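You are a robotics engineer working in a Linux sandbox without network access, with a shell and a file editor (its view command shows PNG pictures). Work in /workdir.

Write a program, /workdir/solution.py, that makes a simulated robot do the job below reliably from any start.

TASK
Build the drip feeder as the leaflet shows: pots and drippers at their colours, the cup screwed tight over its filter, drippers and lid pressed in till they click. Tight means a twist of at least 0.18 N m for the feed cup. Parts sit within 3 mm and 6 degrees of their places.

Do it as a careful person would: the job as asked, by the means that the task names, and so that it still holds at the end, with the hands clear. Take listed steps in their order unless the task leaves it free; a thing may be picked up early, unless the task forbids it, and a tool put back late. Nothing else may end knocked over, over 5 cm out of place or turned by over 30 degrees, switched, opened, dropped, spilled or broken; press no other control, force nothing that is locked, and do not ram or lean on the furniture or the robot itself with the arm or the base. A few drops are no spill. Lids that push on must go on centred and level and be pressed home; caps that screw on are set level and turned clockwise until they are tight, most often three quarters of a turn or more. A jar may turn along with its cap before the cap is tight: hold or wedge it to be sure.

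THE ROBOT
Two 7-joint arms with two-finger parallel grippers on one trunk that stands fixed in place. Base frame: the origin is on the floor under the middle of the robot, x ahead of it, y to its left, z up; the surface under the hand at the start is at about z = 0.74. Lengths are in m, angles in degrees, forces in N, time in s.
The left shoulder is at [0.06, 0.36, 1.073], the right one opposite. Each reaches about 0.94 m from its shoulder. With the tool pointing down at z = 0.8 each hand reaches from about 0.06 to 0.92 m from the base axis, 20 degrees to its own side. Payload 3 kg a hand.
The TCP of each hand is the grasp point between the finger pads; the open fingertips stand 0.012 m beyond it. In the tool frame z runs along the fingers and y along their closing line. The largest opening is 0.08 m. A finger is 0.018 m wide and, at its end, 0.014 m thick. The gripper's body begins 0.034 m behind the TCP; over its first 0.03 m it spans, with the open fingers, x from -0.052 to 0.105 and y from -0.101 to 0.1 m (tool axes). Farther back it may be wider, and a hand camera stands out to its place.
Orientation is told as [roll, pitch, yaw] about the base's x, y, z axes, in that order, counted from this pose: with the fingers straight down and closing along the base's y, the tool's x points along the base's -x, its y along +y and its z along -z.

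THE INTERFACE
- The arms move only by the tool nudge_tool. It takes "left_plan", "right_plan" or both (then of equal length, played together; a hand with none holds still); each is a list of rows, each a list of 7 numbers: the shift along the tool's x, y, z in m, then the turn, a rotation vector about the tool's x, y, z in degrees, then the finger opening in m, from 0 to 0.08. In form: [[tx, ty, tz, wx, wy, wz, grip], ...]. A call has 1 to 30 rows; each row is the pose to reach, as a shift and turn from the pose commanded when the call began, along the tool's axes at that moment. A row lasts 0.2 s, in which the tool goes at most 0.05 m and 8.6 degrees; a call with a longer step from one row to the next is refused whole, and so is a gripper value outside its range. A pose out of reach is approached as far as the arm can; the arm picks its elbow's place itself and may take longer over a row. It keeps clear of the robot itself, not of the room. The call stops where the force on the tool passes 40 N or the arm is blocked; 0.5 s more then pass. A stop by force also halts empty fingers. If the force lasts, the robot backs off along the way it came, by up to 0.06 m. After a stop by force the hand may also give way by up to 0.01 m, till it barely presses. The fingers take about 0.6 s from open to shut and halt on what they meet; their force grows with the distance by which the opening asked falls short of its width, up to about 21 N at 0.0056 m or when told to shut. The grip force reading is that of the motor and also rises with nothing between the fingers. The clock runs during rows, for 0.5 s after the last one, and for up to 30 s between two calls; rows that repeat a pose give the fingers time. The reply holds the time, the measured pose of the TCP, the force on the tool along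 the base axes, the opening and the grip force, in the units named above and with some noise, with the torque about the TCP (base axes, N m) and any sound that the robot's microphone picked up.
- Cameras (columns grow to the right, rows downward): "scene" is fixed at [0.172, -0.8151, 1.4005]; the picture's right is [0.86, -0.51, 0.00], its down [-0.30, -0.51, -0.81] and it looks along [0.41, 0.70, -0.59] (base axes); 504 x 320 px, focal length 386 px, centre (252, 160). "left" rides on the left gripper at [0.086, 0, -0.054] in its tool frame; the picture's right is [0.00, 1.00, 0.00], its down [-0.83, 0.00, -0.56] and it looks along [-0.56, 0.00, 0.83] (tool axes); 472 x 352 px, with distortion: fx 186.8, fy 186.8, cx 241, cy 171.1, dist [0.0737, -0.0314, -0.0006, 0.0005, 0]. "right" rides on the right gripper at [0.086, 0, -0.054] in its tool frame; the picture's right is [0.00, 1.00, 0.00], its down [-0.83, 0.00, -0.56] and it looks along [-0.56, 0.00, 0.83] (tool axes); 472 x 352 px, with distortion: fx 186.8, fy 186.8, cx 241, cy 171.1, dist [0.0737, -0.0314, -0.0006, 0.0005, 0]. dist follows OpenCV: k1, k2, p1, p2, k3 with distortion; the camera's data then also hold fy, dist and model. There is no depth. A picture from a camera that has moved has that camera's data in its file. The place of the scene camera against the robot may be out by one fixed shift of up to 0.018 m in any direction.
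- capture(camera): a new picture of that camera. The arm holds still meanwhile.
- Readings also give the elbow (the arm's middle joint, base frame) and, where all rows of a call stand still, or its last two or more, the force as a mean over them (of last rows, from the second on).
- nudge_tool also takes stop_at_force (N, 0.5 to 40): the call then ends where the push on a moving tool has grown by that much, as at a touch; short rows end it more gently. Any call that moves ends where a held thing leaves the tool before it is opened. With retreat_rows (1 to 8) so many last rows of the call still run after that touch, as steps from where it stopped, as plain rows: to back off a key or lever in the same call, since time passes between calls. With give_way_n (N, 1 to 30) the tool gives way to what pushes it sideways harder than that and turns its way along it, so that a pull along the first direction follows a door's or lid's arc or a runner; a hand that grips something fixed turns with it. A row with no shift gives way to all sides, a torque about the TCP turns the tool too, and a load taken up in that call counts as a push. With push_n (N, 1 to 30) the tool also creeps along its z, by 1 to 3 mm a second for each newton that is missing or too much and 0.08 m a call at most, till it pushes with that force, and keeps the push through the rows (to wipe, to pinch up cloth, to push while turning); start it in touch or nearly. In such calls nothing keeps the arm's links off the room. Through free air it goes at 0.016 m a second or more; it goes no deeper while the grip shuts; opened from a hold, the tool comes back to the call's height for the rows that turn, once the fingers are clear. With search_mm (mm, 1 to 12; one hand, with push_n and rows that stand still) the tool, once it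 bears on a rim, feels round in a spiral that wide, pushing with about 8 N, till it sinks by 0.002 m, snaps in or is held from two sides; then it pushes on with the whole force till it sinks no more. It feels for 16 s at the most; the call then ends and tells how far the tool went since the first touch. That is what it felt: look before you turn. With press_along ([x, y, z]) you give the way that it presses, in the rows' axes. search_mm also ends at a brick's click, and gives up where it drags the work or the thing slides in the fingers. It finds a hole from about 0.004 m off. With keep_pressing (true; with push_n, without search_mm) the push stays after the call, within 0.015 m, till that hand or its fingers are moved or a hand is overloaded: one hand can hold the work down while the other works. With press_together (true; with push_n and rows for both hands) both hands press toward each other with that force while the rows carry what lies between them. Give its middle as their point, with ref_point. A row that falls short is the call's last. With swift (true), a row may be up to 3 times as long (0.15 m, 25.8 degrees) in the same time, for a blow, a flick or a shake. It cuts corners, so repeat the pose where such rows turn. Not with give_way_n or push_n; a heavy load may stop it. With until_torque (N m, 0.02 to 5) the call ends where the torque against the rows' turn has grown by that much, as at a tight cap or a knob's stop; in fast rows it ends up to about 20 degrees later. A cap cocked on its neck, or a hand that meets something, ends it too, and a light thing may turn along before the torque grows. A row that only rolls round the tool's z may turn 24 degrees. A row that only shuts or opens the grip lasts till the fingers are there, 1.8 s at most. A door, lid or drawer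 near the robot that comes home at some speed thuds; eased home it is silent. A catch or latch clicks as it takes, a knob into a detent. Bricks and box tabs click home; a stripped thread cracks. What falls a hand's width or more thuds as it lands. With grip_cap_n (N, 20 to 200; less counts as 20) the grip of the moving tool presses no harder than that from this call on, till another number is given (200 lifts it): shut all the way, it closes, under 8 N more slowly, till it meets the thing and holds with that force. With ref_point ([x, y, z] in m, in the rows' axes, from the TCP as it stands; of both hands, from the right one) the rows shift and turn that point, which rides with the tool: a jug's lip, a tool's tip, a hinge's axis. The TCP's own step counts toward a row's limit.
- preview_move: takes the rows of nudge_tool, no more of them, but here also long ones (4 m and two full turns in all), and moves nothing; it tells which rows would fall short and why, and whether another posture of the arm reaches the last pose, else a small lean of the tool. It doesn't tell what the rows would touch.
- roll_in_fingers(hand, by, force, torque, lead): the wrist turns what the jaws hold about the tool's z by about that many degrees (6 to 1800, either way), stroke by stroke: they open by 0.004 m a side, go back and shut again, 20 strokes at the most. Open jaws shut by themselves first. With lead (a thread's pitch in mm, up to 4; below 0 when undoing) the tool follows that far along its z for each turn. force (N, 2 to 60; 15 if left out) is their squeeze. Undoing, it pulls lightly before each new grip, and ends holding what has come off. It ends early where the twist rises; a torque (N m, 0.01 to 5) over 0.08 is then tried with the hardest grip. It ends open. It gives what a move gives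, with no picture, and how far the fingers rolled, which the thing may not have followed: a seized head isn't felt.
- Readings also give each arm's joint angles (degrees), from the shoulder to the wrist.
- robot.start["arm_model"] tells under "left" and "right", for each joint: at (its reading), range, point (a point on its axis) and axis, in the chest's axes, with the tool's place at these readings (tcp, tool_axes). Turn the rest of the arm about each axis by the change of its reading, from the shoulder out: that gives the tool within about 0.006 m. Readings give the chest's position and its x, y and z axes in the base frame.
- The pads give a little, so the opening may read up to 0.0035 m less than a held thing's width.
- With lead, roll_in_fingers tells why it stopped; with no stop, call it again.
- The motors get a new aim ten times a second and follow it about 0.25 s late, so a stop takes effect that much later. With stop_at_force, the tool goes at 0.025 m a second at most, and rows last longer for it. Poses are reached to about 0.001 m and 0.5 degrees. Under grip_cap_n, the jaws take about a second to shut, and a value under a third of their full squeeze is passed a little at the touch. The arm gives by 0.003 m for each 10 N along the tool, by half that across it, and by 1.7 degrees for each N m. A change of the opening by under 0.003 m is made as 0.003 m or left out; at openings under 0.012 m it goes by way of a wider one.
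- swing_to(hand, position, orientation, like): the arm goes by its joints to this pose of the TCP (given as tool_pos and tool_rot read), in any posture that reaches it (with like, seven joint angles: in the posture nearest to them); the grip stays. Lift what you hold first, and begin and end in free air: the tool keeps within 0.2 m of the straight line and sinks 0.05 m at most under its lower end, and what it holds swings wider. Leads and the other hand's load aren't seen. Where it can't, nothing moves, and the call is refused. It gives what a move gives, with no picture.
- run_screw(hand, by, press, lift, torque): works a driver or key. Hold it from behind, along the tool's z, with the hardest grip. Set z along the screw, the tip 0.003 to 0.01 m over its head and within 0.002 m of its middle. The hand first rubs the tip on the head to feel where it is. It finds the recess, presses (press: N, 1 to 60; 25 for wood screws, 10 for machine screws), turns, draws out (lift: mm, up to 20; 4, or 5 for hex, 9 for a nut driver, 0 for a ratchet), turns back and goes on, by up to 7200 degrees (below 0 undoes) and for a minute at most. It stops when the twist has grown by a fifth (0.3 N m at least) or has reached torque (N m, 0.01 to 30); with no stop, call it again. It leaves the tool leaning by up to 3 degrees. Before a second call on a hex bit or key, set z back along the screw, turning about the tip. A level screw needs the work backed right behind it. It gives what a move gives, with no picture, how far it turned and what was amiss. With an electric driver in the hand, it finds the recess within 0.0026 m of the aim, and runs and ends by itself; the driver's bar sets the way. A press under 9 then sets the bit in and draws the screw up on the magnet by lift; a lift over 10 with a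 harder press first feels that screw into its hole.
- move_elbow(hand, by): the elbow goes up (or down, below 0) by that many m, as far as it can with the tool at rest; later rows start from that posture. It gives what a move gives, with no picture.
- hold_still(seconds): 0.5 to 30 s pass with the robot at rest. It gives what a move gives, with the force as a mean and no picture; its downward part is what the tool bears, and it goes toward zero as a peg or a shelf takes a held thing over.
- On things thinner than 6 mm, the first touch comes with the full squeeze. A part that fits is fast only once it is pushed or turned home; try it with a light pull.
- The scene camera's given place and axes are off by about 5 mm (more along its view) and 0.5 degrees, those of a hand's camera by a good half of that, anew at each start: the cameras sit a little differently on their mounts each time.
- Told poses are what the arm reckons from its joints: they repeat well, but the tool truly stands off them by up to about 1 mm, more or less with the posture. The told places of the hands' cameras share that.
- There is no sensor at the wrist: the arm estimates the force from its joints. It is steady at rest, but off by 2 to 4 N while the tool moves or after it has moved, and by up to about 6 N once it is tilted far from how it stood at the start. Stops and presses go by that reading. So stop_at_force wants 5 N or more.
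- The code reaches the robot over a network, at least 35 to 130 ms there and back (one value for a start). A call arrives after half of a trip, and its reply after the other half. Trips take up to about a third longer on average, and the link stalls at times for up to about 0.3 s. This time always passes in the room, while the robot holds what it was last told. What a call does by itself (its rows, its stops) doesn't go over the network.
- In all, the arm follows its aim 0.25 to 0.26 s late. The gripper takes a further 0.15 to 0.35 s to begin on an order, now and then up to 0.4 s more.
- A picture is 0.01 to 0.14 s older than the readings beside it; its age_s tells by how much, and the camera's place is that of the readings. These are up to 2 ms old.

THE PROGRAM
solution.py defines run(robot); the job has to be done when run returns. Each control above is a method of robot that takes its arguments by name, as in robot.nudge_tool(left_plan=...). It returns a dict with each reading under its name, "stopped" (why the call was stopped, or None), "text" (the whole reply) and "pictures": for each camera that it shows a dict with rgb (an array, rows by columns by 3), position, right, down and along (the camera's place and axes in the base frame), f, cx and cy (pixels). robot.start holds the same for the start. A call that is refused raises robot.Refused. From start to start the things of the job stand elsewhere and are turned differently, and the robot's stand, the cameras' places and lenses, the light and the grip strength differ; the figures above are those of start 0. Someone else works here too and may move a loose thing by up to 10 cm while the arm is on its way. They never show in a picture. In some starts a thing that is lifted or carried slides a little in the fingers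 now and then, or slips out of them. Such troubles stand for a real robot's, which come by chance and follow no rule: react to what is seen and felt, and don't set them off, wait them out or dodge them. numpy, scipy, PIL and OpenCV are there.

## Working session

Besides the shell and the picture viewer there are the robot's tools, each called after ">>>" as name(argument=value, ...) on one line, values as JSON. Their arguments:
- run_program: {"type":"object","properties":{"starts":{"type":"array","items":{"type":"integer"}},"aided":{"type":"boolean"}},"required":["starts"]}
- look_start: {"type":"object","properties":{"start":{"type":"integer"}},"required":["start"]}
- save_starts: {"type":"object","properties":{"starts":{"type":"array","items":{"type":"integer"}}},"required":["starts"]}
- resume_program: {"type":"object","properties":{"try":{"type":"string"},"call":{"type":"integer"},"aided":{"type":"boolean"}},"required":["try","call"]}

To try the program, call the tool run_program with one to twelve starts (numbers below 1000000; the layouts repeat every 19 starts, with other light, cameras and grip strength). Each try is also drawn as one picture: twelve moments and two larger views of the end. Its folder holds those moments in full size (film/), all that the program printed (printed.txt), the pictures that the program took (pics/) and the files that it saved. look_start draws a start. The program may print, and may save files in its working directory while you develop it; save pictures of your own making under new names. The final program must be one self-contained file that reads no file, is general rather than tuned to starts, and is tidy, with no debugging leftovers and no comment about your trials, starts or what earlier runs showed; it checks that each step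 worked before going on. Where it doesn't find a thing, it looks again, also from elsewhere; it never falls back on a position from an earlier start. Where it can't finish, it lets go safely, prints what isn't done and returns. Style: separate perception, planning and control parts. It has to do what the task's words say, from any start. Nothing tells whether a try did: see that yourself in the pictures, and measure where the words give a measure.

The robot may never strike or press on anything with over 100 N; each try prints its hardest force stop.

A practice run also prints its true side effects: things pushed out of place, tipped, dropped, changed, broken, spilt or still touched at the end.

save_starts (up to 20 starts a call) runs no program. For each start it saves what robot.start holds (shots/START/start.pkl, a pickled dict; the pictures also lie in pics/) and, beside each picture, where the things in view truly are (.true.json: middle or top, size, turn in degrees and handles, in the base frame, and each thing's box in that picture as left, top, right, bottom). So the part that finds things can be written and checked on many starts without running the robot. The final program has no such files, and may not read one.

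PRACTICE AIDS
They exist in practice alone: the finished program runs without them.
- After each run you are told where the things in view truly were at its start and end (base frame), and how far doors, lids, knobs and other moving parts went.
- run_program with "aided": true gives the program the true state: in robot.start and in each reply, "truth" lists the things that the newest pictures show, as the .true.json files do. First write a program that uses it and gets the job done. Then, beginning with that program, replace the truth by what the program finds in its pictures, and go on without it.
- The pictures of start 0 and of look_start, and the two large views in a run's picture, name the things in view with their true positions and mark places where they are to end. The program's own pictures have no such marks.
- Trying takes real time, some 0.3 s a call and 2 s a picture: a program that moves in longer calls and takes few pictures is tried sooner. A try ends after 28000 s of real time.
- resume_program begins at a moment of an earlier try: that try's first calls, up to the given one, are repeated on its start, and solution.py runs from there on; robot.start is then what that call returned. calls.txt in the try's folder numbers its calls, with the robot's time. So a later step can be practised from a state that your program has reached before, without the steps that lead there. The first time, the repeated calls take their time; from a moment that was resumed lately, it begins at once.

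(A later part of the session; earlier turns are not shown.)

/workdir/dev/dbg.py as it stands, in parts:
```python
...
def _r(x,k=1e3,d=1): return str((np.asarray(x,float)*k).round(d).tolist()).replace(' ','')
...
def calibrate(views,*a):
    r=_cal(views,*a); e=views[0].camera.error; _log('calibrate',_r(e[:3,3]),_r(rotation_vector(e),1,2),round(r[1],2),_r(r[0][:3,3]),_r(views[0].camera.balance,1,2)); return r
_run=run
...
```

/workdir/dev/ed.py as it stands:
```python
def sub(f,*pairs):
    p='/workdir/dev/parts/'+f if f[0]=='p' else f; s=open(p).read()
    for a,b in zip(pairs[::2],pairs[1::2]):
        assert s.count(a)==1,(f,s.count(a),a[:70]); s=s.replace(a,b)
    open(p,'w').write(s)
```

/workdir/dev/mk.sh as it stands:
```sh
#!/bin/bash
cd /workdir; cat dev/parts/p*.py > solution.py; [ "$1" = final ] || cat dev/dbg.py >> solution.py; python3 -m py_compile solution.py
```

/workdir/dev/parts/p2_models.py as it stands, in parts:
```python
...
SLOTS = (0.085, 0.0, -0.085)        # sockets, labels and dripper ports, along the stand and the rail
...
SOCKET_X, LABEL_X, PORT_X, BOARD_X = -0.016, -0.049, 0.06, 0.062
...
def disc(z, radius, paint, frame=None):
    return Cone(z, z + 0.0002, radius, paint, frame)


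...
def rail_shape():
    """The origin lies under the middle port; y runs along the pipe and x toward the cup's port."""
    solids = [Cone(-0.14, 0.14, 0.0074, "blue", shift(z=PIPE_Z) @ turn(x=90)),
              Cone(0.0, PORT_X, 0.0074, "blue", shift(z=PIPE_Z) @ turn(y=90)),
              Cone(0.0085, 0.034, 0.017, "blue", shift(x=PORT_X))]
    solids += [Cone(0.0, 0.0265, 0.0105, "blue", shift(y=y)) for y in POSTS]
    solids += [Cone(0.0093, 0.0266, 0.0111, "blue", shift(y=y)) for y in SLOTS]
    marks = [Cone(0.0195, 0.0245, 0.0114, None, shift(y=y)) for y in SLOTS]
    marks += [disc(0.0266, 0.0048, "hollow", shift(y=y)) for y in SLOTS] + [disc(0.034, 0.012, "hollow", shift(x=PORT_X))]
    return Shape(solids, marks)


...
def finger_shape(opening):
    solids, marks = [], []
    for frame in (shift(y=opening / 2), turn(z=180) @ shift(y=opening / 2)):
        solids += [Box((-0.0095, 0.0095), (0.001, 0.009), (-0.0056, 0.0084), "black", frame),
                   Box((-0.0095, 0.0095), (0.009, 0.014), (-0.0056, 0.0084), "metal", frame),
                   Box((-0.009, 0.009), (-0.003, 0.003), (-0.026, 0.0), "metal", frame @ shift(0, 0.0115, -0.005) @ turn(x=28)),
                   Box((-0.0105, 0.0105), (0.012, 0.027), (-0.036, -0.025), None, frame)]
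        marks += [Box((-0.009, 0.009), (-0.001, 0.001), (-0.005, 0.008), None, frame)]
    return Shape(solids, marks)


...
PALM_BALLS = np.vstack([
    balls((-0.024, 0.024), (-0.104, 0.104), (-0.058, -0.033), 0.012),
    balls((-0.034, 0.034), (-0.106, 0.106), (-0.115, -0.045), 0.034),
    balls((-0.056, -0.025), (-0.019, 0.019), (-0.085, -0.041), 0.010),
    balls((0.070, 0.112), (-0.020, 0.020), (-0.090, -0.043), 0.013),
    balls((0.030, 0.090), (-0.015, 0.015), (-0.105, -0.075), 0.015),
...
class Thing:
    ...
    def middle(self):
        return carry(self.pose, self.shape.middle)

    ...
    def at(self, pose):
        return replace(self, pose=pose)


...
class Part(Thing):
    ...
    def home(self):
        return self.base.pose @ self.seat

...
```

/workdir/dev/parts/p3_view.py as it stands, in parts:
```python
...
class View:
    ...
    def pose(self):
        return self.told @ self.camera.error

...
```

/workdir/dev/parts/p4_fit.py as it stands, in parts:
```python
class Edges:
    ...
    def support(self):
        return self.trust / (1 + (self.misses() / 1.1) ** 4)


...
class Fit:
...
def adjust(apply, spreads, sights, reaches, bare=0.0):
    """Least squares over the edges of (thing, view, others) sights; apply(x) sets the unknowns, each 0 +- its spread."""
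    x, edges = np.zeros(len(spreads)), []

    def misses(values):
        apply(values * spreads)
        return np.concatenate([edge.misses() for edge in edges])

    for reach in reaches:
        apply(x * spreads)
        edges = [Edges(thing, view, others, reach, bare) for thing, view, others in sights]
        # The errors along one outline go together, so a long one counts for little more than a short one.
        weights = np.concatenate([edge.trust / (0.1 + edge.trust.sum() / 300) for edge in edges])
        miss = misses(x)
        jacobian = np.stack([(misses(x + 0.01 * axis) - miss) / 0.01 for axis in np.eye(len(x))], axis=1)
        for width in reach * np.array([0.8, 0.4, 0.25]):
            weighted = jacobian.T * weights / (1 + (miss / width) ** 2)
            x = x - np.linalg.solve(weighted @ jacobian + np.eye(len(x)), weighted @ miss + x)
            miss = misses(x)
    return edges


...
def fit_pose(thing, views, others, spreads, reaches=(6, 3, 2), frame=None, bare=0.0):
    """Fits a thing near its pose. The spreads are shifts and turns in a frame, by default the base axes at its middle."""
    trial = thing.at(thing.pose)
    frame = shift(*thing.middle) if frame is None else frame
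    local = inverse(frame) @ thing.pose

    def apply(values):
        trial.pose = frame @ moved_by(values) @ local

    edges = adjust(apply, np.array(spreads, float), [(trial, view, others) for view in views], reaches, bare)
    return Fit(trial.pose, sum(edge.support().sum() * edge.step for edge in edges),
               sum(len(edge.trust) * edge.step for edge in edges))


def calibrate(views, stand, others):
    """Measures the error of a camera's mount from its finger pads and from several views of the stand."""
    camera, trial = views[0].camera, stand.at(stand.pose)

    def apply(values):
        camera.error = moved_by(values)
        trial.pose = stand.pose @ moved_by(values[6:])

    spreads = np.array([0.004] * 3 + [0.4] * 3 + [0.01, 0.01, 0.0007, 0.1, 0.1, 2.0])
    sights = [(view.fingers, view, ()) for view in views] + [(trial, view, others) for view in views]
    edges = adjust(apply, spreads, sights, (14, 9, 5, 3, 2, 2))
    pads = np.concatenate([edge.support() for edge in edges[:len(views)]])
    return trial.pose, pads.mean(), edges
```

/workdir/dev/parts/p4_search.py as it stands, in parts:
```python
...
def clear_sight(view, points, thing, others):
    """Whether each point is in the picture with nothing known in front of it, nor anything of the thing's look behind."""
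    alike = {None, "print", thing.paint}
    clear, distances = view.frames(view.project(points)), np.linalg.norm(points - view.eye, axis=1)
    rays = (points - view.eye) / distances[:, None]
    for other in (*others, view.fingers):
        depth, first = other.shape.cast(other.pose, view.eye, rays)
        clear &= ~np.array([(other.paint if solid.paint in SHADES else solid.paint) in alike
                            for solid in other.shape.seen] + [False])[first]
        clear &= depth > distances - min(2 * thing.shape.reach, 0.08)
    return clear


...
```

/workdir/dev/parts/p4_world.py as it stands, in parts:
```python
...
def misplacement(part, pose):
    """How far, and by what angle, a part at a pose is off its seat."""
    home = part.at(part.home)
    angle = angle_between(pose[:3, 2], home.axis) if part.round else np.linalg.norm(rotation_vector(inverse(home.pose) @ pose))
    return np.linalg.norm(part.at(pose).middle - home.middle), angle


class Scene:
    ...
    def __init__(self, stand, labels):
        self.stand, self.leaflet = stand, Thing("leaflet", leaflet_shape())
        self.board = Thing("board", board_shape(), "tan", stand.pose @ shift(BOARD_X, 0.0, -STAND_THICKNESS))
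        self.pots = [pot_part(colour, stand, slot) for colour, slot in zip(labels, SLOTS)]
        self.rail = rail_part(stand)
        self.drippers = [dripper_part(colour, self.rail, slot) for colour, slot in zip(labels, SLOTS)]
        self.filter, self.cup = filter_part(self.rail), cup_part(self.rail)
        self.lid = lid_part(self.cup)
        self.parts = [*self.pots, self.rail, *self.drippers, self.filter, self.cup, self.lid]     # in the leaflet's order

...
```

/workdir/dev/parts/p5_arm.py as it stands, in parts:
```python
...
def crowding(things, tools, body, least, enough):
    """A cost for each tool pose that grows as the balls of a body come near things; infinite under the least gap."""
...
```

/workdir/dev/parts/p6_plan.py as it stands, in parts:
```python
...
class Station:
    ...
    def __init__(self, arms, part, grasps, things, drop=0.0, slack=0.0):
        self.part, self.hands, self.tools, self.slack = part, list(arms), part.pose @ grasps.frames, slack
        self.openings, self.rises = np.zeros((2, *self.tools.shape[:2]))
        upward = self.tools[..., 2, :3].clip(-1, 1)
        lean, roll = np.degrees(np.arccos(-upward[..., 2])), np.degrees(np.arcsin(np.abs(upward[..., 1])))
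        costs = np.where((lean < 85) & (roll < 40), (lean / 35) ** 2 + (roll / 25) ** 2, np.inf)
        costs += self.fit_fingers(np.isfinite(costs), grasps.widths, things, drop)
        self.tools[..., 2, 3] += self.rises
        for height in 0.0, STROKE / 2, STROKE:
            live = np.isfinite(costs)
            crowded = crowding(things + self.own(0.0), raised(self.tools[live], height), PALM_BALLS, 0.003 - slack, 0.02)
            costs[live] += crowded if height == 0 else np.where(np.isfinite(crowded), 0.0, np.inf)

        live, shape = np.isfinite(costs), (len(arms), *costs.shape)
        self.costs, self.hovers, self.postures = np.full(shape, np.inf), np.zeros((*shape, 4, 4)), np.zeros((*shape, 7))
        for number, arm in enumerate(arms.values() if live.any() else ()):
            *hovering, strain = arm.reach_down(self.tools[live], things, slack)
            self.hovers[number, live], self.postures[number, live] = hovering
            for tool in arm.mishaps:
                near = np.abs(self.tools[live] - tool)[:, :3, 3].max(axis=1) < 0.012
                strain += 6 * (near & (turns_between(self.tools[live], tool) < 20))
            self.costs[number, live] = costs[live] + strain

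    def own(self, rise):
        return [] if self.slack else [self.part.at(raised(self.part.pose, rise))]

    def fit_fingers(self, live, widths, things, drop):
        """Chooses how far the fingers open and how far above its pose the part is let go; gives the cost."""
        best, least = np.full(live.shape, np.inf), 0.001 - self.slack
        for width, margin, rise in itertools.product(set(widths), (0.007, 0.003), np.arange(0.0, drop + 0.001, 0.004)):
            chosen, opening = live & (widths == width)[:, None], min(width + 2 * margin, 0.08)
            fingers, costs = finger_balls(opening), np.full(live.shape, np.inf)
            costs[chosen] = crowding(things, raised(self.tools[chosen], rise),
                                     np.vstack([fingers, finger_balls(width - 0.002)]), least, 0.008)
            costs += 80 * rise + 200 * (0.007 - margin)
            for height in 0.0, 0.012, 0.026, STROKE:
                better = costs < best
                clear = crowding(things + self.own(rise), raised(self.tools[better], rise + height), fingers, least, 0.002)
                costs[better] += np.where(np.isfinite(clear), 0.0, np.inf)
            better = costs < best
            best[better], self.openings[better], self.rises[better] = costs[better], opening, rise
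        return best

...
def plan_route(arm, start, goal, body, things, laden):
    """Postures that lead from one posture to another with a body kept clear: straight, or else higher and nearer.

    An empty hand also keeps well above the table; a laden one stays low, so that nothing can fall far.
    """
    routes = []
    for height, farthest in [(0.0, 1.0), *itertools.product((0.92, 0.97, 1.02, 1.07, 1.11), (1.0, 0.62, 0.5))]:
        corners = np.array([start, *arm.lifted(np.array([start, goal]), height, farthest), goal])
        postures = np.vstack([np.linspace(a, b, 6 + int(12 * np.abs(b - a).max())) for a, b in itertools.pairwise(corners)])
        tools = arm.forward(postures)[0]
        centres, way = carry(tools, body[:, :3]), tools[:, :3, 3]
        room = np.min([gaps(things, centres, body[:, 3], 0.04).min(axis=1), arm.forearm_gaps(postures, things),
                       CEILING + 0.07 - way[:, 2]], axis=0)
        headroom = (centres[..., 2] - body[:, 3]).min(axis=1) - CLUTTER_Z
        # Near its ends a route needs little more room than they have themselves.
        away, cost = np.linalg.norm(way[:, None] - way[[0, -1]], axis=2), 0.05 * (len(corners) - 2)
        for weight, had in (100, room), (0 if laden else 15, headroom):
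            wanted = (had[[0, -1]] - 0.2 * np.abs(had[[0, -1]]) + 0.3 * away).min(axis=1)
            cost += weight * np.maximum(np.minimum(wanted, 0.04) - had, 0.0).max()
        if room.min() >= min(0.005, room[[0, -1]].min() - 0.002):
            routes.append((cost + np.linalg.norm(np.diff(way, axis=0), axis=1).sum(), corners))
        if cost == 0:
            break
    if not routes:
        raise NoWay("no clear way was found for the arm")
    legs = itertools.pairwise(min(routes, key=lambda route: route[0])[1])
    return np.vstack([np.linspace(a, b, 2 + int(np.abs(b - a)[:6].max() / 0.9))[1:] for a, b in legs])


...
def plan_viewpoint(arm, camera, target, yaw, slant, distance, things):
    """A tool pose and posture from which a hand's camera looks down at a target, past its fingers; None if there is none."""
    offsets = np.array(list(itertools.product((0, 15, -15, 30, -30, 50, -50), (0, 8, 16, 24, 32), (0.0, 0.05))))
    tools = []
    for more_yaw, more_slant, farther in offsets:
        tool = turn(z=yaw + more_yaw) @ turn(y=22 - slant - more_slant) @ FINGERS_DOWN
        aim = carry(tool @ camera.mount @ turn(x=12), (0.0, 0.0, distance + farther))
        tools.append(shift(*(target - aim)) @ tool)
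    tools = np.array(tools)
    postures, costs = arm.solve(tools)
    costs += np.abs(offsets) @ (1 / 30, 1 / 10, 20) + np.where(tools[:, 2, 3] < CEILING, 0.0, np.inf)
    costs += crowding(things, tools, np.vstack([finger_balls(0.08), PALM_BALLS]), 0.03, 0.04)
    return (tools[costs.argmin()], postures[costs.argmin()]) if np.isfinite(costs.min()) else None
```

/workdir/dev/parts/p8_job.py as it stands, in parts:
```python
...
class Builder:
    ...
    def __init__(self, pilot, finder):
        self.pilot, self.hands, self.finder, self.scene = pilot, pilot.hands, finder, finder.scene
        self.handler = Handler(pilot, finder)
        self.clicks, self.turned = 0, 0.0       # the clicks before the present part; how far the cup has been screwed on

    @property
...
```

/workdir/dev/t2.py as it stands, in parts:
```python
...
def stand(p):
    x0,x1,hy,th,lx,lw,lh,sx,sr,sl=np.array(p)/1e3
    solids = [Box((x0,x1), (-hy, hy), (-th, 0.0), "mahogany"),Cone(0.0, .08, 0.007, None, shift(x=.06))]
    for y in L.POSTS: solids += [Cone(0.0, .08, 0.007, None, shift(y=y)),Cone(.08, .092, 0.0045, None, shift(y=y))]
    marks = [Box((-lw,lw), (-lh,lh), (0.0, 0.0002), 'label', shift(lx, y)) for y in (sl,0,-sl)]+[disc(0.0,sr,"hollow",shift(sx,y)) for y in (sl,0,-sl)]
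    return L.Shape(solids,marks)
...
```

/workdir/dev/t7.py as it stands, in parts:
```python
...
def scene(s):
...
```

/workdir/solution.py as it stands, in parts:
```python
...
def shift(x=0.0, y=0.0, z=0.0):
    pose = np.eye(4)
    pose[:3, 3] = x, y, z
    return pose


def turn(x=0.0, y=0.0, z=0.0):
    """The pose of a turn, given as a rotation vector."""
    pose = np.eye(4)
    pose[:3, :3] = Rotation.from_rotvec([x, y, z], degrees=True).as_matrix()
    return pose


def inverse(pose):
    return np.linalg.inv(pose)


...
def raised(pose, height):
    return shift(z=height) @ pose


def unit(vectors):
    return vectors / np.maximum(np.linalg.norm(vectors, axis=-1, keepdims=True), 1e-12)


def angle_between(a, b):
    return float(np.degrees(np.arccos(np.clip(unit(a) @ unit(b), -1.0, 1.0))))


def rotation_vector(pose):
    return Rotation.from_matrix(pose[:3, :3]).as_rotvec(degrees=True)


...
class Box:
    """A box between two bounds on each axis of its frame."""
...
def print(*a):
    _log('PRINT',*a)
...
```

```bash
cd /workdir; awk 'length>120{print FILENAME": "FNR": "length}' dev/parts/*.py; sed -n 1,58p dev/parts/p1_geometry.py; cat dev/parts/p3_view.py; cat dev/parts/p5_arm.py; python3 -m pyflakes solution.py 2>&1 | head
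```

```text
dev/parts/p2_models.py: 60: 122
dev/parts/p2_models.py: 94: 128
dev/parts/p3_view.py: 50: 122
dev/parts/p4_fit.py: 93: 121
dev/parts/p4_fit.py: 119: 122
dev/parts/p4_search.py: 29: 122
dev/parts/p4_world.py: 16: 127
dev/parts/p4_world.py: 31: 122
dev/parts/p5_arm.py: 79: 123
dev/parts/p5_arm.py: 82: 121
dev/parts/p5_arm.py: 109: 121
dev/parts/p6_plan.py: 69: 121
dev/parts/p6_plan.py: 96: 123
dev/parts/p6_plan.py: 246: 124
dev/parts/p6_plan.py: 289: 125
dev/parts/p8_job.py: 273: 121
# ======================================================================================
# Geometry
# ======================================================================================

def shift(x=0.0, y=0.0, z=0.0):
    pose = np.eye(4)
    pose[:3, 3] = x, y, z
    return pose


def turn(x=0.0, y=0.0, z=0.0):
    """The pose of a turn, given as a rotation vector."""
    pose = np.eye(4)
    pose[:3, :3] = Rotation.from_rotvec([x, y, z], degrees=True).as_matrix()
    return pose


def inverse(pose):
    return np.linalg.inv(pose)


def carry(pose, points):
    """Points moved by a pose, or by each of a stack of poses."""
    points = np.asarray(points, float)
    if pose.ndim == 2:
        return points @ pose[:3, :3].T + pose[:3, 3]
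    return points @ pose[:, :3, :3].transpose(0, 2, 1) + pose[:, None, :3, 3]


def raised(pose, height):
    return shift(z=height) @ pose


def unit(vectors):
    return vectors / np.maximum(np.linalg.norm(vectors, axis=-1, keepdims=True), 1e-12)


def angle_between(a, b):
    return float(np.degrees(np.arccos(np.clip(unit(a) @ unit(b), -1.0, 1.0))))


def rotation_vector(pose):
    return Rotation.from_matrix(pose[:3, :3]).as_rotvec(degrees=True)


def heading(pose):
    return float(np.degrees(np.arctan2(pose[1, 0], pose[0, 0])))


def spaced(first, last, step):
    return np.linspace(first, last, max(2, int(np.ceil(abs(last - first) / step)) + 1))


def eased(count):
    """So many shares of a way, which set out and arrive gently."""
    return (1 - np.cos(np.pi * np.arange(1, count + 1) / count)) / 2


# ======================================================================================
# Perception
# ======================================================================================

BOARD_RGB = np.float32([135, 103, 63])      # pictures are balanced so that the board shows this colour


def ramp(values, zero, one):
    return np.clip((values - zero) / (one - zero), 0.0, 1.0)


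# How much a pixel looks like each paint, from its hue (-40 to 320), saturation (to 1) and value (to 255).
PAINTS = {
    "red": lambda h, s, v: ramp(h, 16.5, 12) * ramp(h, -30, -15) * ramp(s, 0.4, 0.55),
    "green": lambda h, s, v: ramp(h - 0.45 * np.minimum(v, 90), 44, 60) * ramp(h, 185, 165) * ramp(s, 0.2, 0.35),
    "yellow": lambda h, s, v: ramp(h + 50 * s, 67, 75) * ramp(h, 28.5, 31.5) * ramp(h, 54, 49) * ramp(s, 0.45, 0.6),
    "orange": lambda h, s, v: ramp(h, 9, 13) * ramp(h, 30, 26) * np.maximum(
        ramp(s, 0.73, 0.81) * ramp(v, 55, 95), ramp(s * v, 85, 110) * ramp(h, 27, 24)),
    "blue": lambda h, s, v: ramp(h, 150, 185) * ramp(h, 290, 250) * ramp(s, 0.05, 0.3),
    "grey": lambda h, s, v: ramp(s, 0.5, 0.22) * ramp(v, 25, 50),
    "print": lambda h, s, v: ramp(s, 0.45, 0.3) * ramp(v, 70, 110),
    "black": lambda h, s, v: ramp(v + 45 * s, 100, 60),
    "mahogany": lambda h, s, v: ramp(h, 27.5, 23.5) * ramp(h, 11, 15),
    "tan": lambda h, s, v: ramp(h, 29, 32) * ramp(h, 42, 37) * ramp(s, 0.38, 0.45) * ramp(s, 0.68, 0.6),
    "brown": lambda h, s, v: ramp(h, 32.5, 29.5) * ramp(h, 16, 21),
    "hollow": lambda h, s, v: 2 * np.log(255 / np.maximum(v, 10)),
    "bright": lambda h, s, v: 2 * np.log(np.maximum(v, 10)),
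}
SHADES = ("hollow", "bright")     # these tell only by contrast with what borders on them


def camera_pose(picture):
    pose = shift(*picture["position"])
    axes = np.array([picture["right"], picture["down"], picture["along"]]).T
    pose[:3, :3] = Rotation.from_matrix(axes).as_matrix()
    return pose


class Camera:
    """A hand camera: its told mount, and the error of that mount once it has been measured."""

    def __init__(self, picture, tool):
        self.mount, self.error = inverse(tool) @ camera_pose(picture), np.eye(4)
        self.focal = np.array([picture["f"], picture.get("fy", picture["f"])])
        self.centre = np.array([picture["cx"], picture["cy"]])
        self.size = np.array(picture["rgb"].shape[1::-1])
        lens = np.array([[self.focal[0], 0, self.centre[0]], [0, self.focal[1], self.centre[1]], [0, 0, 1]])
        self.warp = cv2.initUndistortRectifyMap(lens, np.array(picture.get("dist", np.zeros(5))), None, lens,
                                                tuple(self.size), cv2.CV_32FC2)[0]
        self.usable = ((self.warp > 6) & (self.warp < self.size - (7, 32))).all(axis=2)     # the palm fills the last rows
        self.balance = np.ones(3, np.float32)


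class View:
    """One picture of a hand camera, freed of distortion."""

    def __init__(self, camera, picture, opening):
        self.camera, self.told = camera, camera_pose(picture)
        self.tool = self.told @ inverse(camera.mount)
        self.fingers = Thing("fingers", finger_shape(opening), pose=self.tool)
        self.rgb = cv2.remap(picture["rgb"].astype(np.float32), camera.warp, None, cv2.INTER_CUBIC,
                             borderMode=cv2.BORDER_REPLICATE)
        self.maps = {}

    def paint(self, name):
        key = name, self.camera.balance.tobytes()
        if key not in self.maps:
            smooth = np.maximum(cv2.GaussianBlur(self.rgb, (0, 0), 0.7) * self.camera.balance, 1.0)
            hue, saturation, value = cv2.split(cv2.cvtColor(smooth, cv2.COLOR_RGB2HSV))
            self.maps[key] = PAINTS[name]((hue + 40) % 360 - 40, saturation, value).astype(np.float32)
        return self.maps[key]

    @property
    def pose(self):
        return self.told @ self.camera.error

    @property
    def eye(self):
        return self.pose[:3, 3]

    def project(self, points):
        local = carry(inverse(self.pose), points)
        return local[..., :2] / np.maximum(local[..., 2:], 1e-3) * self.camera.focal + self.camera.centre

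    def rays(self, pixels):
        flat = (pixels - self.camera.centre) / self.camera.focal
        return unit(np.c_[flat, np.ones(len(flat))]) @ self.pose[:3, :3].T

    def frames(self, pixels):
        index = np.clip(pixels, 0, self.camera.size - 1).astype(int)
        return self.camera.usable[index[..., 1], index[..., 0]]

    def unhindered(self):
        """A mask of the pixels that the hand does not hide."""
        width, height = self.camera.size
        pixels = np.dstack(np.meshgrid(np.arange(width), np.arange(height))).reshape(-1, 2)
        free = self.fingers.shape.cast(self.tool, self.eye, self.rays(pixels))[1].reshape(height, width) < 0
        return cv2.erode((free & self.camera.usable).astype(np.float32), np.ones((13, 13)))


def sample(image, pixels):
    """Values of an image at a two-dimensional array of pixel places; zero outside."""
    return cv2.remap(image, np.clip(pixels, -9, 9999).astype(np.float32), None, cv2.INTER_LINEAR)


# ======================================================================================
# Planning
# ======================================================================================

FINGERS_DOWN = turn(y=180)
WRIST = 0.21        # how far the wrist lies behind the TCP
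CEILING = 1.13      # the highest place of a tool, for a shelf hangs over the table
HOVER = 0.085       # how far above its work a hand arrives and leaves
CARRYING_SPEED = 0.09   # in m/s, on average
CLUTTER_Z = 0.81    # about how high the things on the table stand
STROKE = 0.04       # the last part of that way, which is straight down


def tool_pose(position, orientation):
    pose = shift(*position)
    pose[:3, :3] = Rotation.from_euler("xyz", orientation, degrees=True).as_matrix()
    return pose @ FINGERS_DOWN


class Arm:
    """Kinematics of one arm; postures are rows of seven joint angles in radians."""

    def __init__(self, start, hand):
        model, chest = start["arm_model"][hand], np.array(start["chest axes"]).T
        self.side = 1 if hand == "left" else -1
        self.zero = np.radians(model["at"])
        self.low, self.high = np.radians(model["range"]).T
        self.high[0] = min(self.high[0], np.radians(70.0))      # farther inward the arm meets the trunk
        self.shunned = []                                       # postures to which no way was found
        self.mishaps = []                                       # tool poses at which a step has failed
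        self.points = np.array(model["point"]) @ chest.T + start["chest position"]
        self.axes = unit(np.array(model["axis"]) @ chest.T)
        self.tool = shift(*(chest @ model["tcp"] + start["chest position"]))
        self.tool[:3, :3] = Rotation.from_matrix(chest @ np.array(model["tool_axes"]).T).as_matrix()
        self.skews = np.array([np.cross(np.eye(3), axis) for axis in self.axes])

    def forward(self, postures):
        """Tool poses, joint points and joint axes."""
        moved, points, axes = np.tile(np.eye(4), (len(postures), 1, 1)), [], []
        for joint, skew in enumerate(self.skews):
            rotation = moved[:, :3, :3]
            points.append(rotation @ self.points[joint] + moved[:, :3, 3])
            axes.append(rotation @ self.axes[joint])
            angle = (postures[:, joint] - self.zero[joint])[:, None, None]
            moved[:, :3, :3] = rotation @ (np.eye(3) + np.sin(angle) * skew + (1 - np.cos(angle)) * skew @ skew)
            moved[:, :3, 3] = points[-1] - moved[:, :3, :3] @ self.points[joint]
        return moved @ self.tool, np.stack(points, axis=1), np.stack(axes, axis=1)

    def plain_postures(self, poses):
        """Elbow-up postures that roughly face the poses."""
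        wrist = poses[:, :3, 3] - WRIST * poses[:, :3, 2] - self.points[0]
        bearing = np.arctan2(wrist[:, 1], wrist[:, 0])
        yaw = np.arctan2(-poses[:, 0, 1], poses[:, 1, 1])
        middle = (self.low[6] + self.high[6]) / 2
        postures = np.tile(np.radians([0.0, 10.0, 0.0, 115.0, 0.0, 60.0, 0.0]), (len(poses), 1))
        postures[:, 0] = -self.side * bearing
        postures[:, 6] = (self.side * (yaw - bearing) - middle + np.pi) % (2 * np.pi) + middle - np.pi
        return postures

    def solve(self, poses, near=None, spare=6.0):
        """Postures for a stack of tool poses, and their strain, which is infinite without so many degrees to spare."""
        postures = self.plain_postures(poses) if near is None else np.array(np.broadcast_to(near, (len(poses), 7)))
        middle, half = (self.low + self.high) / 2, (self.high - self.low) / 2
        for step in range(24):
            tools, points, axes = self.forward(postures)
            twist = Rotation.from_matrix(poses[:, :3, :3] @ tools[:, :3, :3].transpose(0, 2, 1)).as_rotvec()
            miss = np.c_[poses[:, :3, 3] - tools[:, :3, 3], 0.3 * twist]
            columns = np.concatenate([np.cross(axes, tools[:, None, :3, 3] - points), 0.3 * axes], axis=2)
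            jacobian = columns.transpose(0, 2, 1)
            ease = np.zeros_like(postures)
            if near is None and step < 18:
                ease = -0.5 * ((postures - middle) / half) ** 7 - postures * [0, 0, 0.15, 0, 0.1, 0, 0]
            pull = np.linalg.solve(jacobian @ columns + 1e-4 * np.eye(6), miss[..., None] - jacobian @ ease[..., None])
            change = ease + (columns @ pull)[..., 0]
            change *= 0.4 / np.maximum(np.abs(change).max(axis=1, keepdims=True), 0.4)
            postures = np.clip(postures + change, self.low, self.high)
        margins = np.degrees(np.minimum(postures - self.low, self.high - postures))
        margins[:, 3] = np.minimum(margins[:, 3], 2 * (np.degrees(postures[:, 3]) - 32.0))
        strain = (np.maximum(1 - margins / 45.0, 0.0) ** 2).sum(axis=1) * 3 + 0.15 * (postures[:, [2, 4]] ** 2).sum(axis=1)
        for posture in self.shunned:
            strain += 8.0 * (np.abs(postures - posture)[:, :5].max(axis=1) < 0.2)
        return postures, np.where((np.linalg.norm(miss, axis=1) < 0.001) & (margins.min(axis=1) > spare), strain, np.inf)

    def rest(self):
        """The tool pose and posture in which the arm is out of the way."""
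        tool = tool_pose((0.35, 0.52 * self.side, 1.08), (0, 0, 0))
        return tool, self.solve(tool[None])[0][0]

    def lifted(self, postures, height, farthest):
        """Postures with the tool at least so high and at most so far ahead; else with the whole arm tipped back."""
        tools = self.forward(postures)[0]
        goals = tools.copy()
        goals[:, 2, 3], goals[:, 0, 3] = np.maximum(tools[:, 2, 3], height), np.minimum(tools[:, 0, 3], farthest)
        solved, strain = self.solve(self.drawn_in(goals), postures)
        tipped = postures - np.outer((goals - tools)[:, 2, 3] / 0.5, np.eye(7)[1])
        needed = np.linalg.norm((goals - tools)[:, :3, 3], axis=1) > 0.01
        return np.where(np.isfinite(strain)[:, None], solved, tipped)[needed]

    def forearm_gaps(self, postures, things):
        points = self.forward(postures)[1]
        shares = np.array([0.0, 0.2, 0.4, 0.7])[None, :, None]
        centres = points[:, 4, None] * (1 - shares) + points[:, 3, None] * shares
        return gaps(things, centres, np.full(4, 0.075), 0.05).min(axis=1)

    def drawn_in(self, poses):
        """Tool poses moved toward the shoulder as far as they lie beyond easy reach."""
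        outward = poses[:, :3, 3] - WRIST * poses[:, :3, 2] - self.points[0]
        moved = poses.copy()
        moved[:, :2, 3] -= unit(outward[:, :2]) * np.maximum(np.linalg.norm(outward, axis=1, keepdims=True) - 0.785, 0.0)
        return moved

    def reach_down(self, poses, things, slack=0.0):
        """Poses and postures that hover over tool poses, and the strain of going down from there."""
        hovers, spare = self.drawn_in(raised(poses, HOVER)), 3.0 if slack else 8.0
        postures, strain = self.solve(hovers, spare=spare)
        live = np.flatnonzero(np.isfinite(strain))
        for height in (STROKE, 0.0) if len(live) else ():
            lower, more = self.solve(raised(poses[live], height), postures[live], spare)
            smooth = np.abs(lower - postures[live]).max(axis=1) < (0.7 if slack else 0.6)
            smooth &= self.forearm_gaps(lower, things) > 0.015 - slack
            strain[live] += np.where(smooth, more, np.inf)
        return hovers, postures, strain / 3


def gaps(things, points, radii, within):
    """For each row of balls its least gap to the table and to each solid near by, at most `within`."""
    found = [np.minimum((points[..., 2] - radii).min(axis=1) - TABLE_Z, within)]
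    count, points = points.shape[1], points.reshape(-1, 3)
    radii = np.tile(radii, len(found[0]))
    lows, highs = (np.ascontiguousarray(points.T + sign * (radii + within)) for sign in (-1, 1))
    for thing in things if len(points) else ():
        skin = carry(thing.pose, thing.shape.corners)
        near = np.flatnonzero(lows[2] < skin[:, 2].max())
        for axis in 0, 1:
            near = near[(lows[axis, near] < skin[:, axis].max()) & (highs[axis, near] > skin[:, axis].min())]
        local = carry(inverse(thing.pose), points[near])
        for solid, back in zip(thing.shape.solids if len(near) else (), thing.shape.backs):
            found.append(np.full(len(found[0]), within))
            np.minimum.at(found[-1], near // count, solid.distance(carry(back, local)) - radii[near])
    return np.stack(found, axis=1)


def crowding(things, tools, body, least, enough):
    """A cost for each tool pose that grows as the balls of a body come near things; infinite under the least gap."""
    costs = []
    for some in np.array_split(tools, 1 + len(tools) * len(body) // 60000):
        room = gaps(things, carry(some, body[:, :3]), body[:, 3], enough)
        costs.append(np.where(room.min(axis=1) < least, np.inf, ((1 - room / enough) ** 2).sum(axis=1)))
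    return np.concatenate(costs)
python3.13: No module named pyflakes
```

```bash
cd /workdir/dev; cat > e_.py <<'EOF'
from ed import sub
sub('p2_models.py',
"""    marks += [disc(0.0266, 0.0048, "hollow", shift(y=y)) for y in SLOTS] + [disc(0.034, 0.012, "hollow", shift(x=PORT_X))]
""","""    marks += [disc(0.0266, 0.0048, "hollow", shift(y=y)) for y in SLOTS]
    marks += [disc(0.034, 0.012, "hollow", shift(x=PORT_X))]
""",
"""        solids += [Box((-0.0095, 0.0095), (0.001, 0.009)""","""        shank = frame @ shift(0.0, 0.0115, -0.005) @ turn(x=28)
        solids += [Box((-0.0095, 0.0095), (0.001, 0.009)""",
""""metal", frame @ shift(0, 0.0115, -0.005) @ turn(x=28)),""",""""metal", shank),""")
sub('p3_view.py',
"""        self.usable = ((self.warp > 6) & (self.warp < self.size - (7, 32))).all(axis=2)     # the palm fills the last rows
""","""        self.usable = ((self.warp > 6) & (self.warp < self.size - (7, 32))).all(axis=2)     # short of the palm
""")
sub('p4_fit.py',
'"""Least squares over the edges of (thing, view, others) sights; apply(x) sets the unknowns, each 0 +- its spread."""',
'"""Least squares over the edges of (thing, view, others) sights; apply(x) sets unknowns of the given spreads."""',
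'"""Fits a thing near its pose. The spreads are shifts and turns in a frame, by default the base axes at its middle."""',
'"""Fits a thing near its pose. The spreads are shifts and turns in a frame, or in base axes at its middle."""')
sub('p4_search.py',
'"""Whether each point is in the picture with nothing known in front of it, nor anything of the thing\'s look behind."""',
'"""Whether each point is in the picture, with nothing known in front and nothing of the thing\'s look behind."""')
sub('p4_world.py',
"""    angle = angle_between(pose[:3, 2], home.axis) if part.round else np.linalg.norm(rotation_vector(inverse(home.pose) @ pose))
    return np.linalg.norm(part.at(pose).middle - home.middle), angle
""","""    tilt, twist = angle_between(pose[:3, 2], home.axis), np.linalg.norm(rotation_vector(inverse(home.pose) @ pose))
    return np.linalg.norm(part.at(pose).middle - home.middle), tilt if part.round else twist
""",
"self.lid]     # in the leaflet's order","self.lid]  # in leaflet order")
sub('p5_arm.py',
"""WRIST = 0.21        # how far the wrist lies behind the TCP
CEILING = 1.13      # the highest place of a tool, for a shelf hangs over the table
HOVER = 0.085       # how far above its work a hand arrives and leaves
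CARRYING_SPEED = 0.09   # in m/s, on average
CLUTTER_Z = 0.81    # about how high the things on the table stand
STROKE = 0.04       # the last part of that way, which is straight down
""","""WRIST = 0.21            # how far the wrist lies behind the TCP
CEILING = 1.13          # the highest place of a tool, for a shelf hangs over the table
CLUTTER_Z = 0.81        # about how high the things on the table stand
HOVER = 0.085           # how far above its work a hand arrives and leaves
STROKE = 0.04           # the last part of that way, which is straight down
CARRYING_SPEED = 0.09   # in m/s, on average
""",
"""        strain = (np.maximum(1 - margins / 45.0, 0.0) ** 2).sum(axis=1) * 3 + 0.15 * (postures[:, [2, 4]] ** 2).sum(axis=1)
""","""        strain = 3 * (np.maximum(1 - margins / 45.0, 0.0) ** 2).sum(axis=1)
        strain += 0.15 * (postures[:, [2, 4]] ** 2).sum(axis=1)
""",
"""        return postures, np.where((np.linalg.norm(miss, axis=1) < 0.001) & (margins.min(axis=1) > spare), strain, np.inf)
""","""        reached = (np.linalg.norm(miss, axis=1) < 0.001) & (margins.min(axis=1) > spare)
        return postures, np.where(reached, strain, np.inf)
""",
"""        moved = poses.copy()
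        moved[:, :2, 3] -= unit(outward[:, :2]) * np.maximum(np.linalg.norm(outward, axis=1, keepdims=True) - 0.785, 0.0)
""","""        moved, beyond = poses.copy(), np.maximum(np.linalg.norm(outward, axis=1, keepdims=True) - 0.785, 0.0)
        moved[:, :2, 3] -= beyond * unit(outward[:, :2])
""")
sub('p6_plan.py',
"""            live = np.isfinite(costs)
            crowded = crowding(things + self.own(0.0), raised(self.tools[live], height), PALM_BALLS, 0.003 - slack, 0.02)
""","""            live = np.isfinite(costs)
            tools = raised(self.tools[live], height)
            crowded = crowding(things + self.own(0.0), tools, PALM_BALLS, 0.003 - slack, 0.02)
""",
"""                clear = crowding(things + self.own(rise), raised(self.tools[better], rise + height), fingers, least, 0.002)
""","""                tools = raised(self.tools[better], rise + height)
                clear = crowding(things + self.own(rise), tools, fingers, least, 0.002)
""",
"""        postures = np.vstack([np.linspace(a, b, 6 + int(12 * np.abs(b - a).max())) for a, b in itertools.pairwise(corners)])
""","""        postures = np.vstack([np.linspace(a, b, 6 + int(12 * np.abs(b - a).max()))
                              for a, b in itertools.pairwise(corners)])
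""",
'"""A tool pose and posture from which a hand\'s camera looks down at a target, past its fingers; None if there is none."""',
'"""A tool pose and posture from which a hand\'s camera looks down at a target, past its fingers, or None."""')
sub('p8_job.py',
"""        self.clicks, self.turned = 0, 0.0       # the clicks before the present part; how far the cup has been screwed on
""","""        self.clicks = 0         # those heard before the present part
        self.turned = 0.0       # how far the cup has been screwed on
""")
EOF
python3 e_.py; ./mk.sh final; cd ..; awk 'length>120{print FILENAME": "FNR": "length}' solution.py
cat > dev/unused.py <<'EOF'
import ast,re,collections
s=open('/workdir/solution.py').read(); t=ast.parse(s)
defs=set()
for n in ast.walk(t):
    if isinstance(n,(ast.FunctionDef,ast.ClassDef)): defs.add(n.name)
    if isinstance(n,ast.Name) and isinstance(n.ctx,ast.Store): defs.add(n.id)
    if isinstance(n,ast.Attribute) and isinstance(n.ctx,ast.Store): defs.add(n.attr)
loads={n.id for n in ast.walk(t) if isinstance(n,ast.Name) and isinstance(n.ctx,ast.Load)}|{n.attr for n in ast.walk(t) if isinstance(n,ast.Attribute) and isinstance(n.ctx,ast.Load)}
print('unused',sorted(defs-loads))
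for f in ast.walk(t):
    if isinstance(f,ast.FunctionDef):
        l={n.id for n in ast.walk(f) if isinstance(n,ast.Name) and isinstance(n.ctx,ast.Load)}
        st={n.id for n in ast.walk(f) if isinstance(n,ast.Name) and isinstance(n.ctx,ast.Store)}|{a.arg for a in f.args.args}
        u=st-l-{'_','self'}
        if u: print(f.name,u)
EOF
python3 dev/unused.py; grep -n "calibrate(" solution.py; dev/mk.sh
```

```text
unused ['_', '__getitem__', '__init__', 'heading']
outline {'eye'}
679:def calibrate(views, stand, others):
1738:            scene.stand.pose = calibrate(own, scene.stand, ())[0]
```

```bash
cd /workdir/dev; cat > e_.py <<'EOF'
from ed import sub
sub('p1_geometry.py',
"""def heading(pose):
    return float(np.degrees(np.arctan2(pose[1, 0], pose[0, 0])))


""","")
sub('p4_fit.py',
"def calibrate(views, stand, others):","def calibrate(views, stand):",
'from several views of the stand."""','from views of the stand; gives the stand\'s pose."""',
"[(trial, view, others) for view in views]\n    edges = adjust(apply, spreads, sights, (14, 9, 5, 3, 2, 2))\n    pads = np.concatenate([edge.support() for edge in edges[:len(views)]])\n    return trial.pose, pads.mean(), edges",
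"[(trial, view, ()) for view in views]\n    adjust(apply, spreads, sights, (14, 9, 5, 3, 2, 2))\n    return trial.pose")
sub('p8_job.py',"calibrate(own, scene.stand, ())[0]","calibrate(own, scene.stand)")
sub('dbg.py',"round(r[1],2),_r(r[0][:3,3])","_r(r[:3,3])")
EOF
python3 e_.py; ./mk.sh; grep -n "heading" parts/*.py dbg.py; awk 'length>120{print FILENAME": "FNR": "length}' parts/*.py; sed -n '/^def calibrate/,$p' parts/p4_fit.py
```

```text
parts/p4_fit.py: 133: 122
def calibrate(views, stand):
    """Measures the error of a camera's mount from its finger pads and from views of the stand; gives the stand's pose."""
    camera, trial = views[0].camera, stand.at(stand.pose)

    def apply(values):
        camera.error = moved_by(values)
        trial.pose = stand.pose @ moved_by(values[6:])

    spreads = np.array([0.004] * 3 + [0.4] * 3 + [0.01, 0.01, 0.0007, 0.1, 0.1, 2.0])
    sights = [(view.fingers, view, ()) for view in views] + [(trial, view, ()) for view in views]
    adjust(apply, spreads, sights, (14, 9, 5, 3, 2, 2))
    return trial.pose
```

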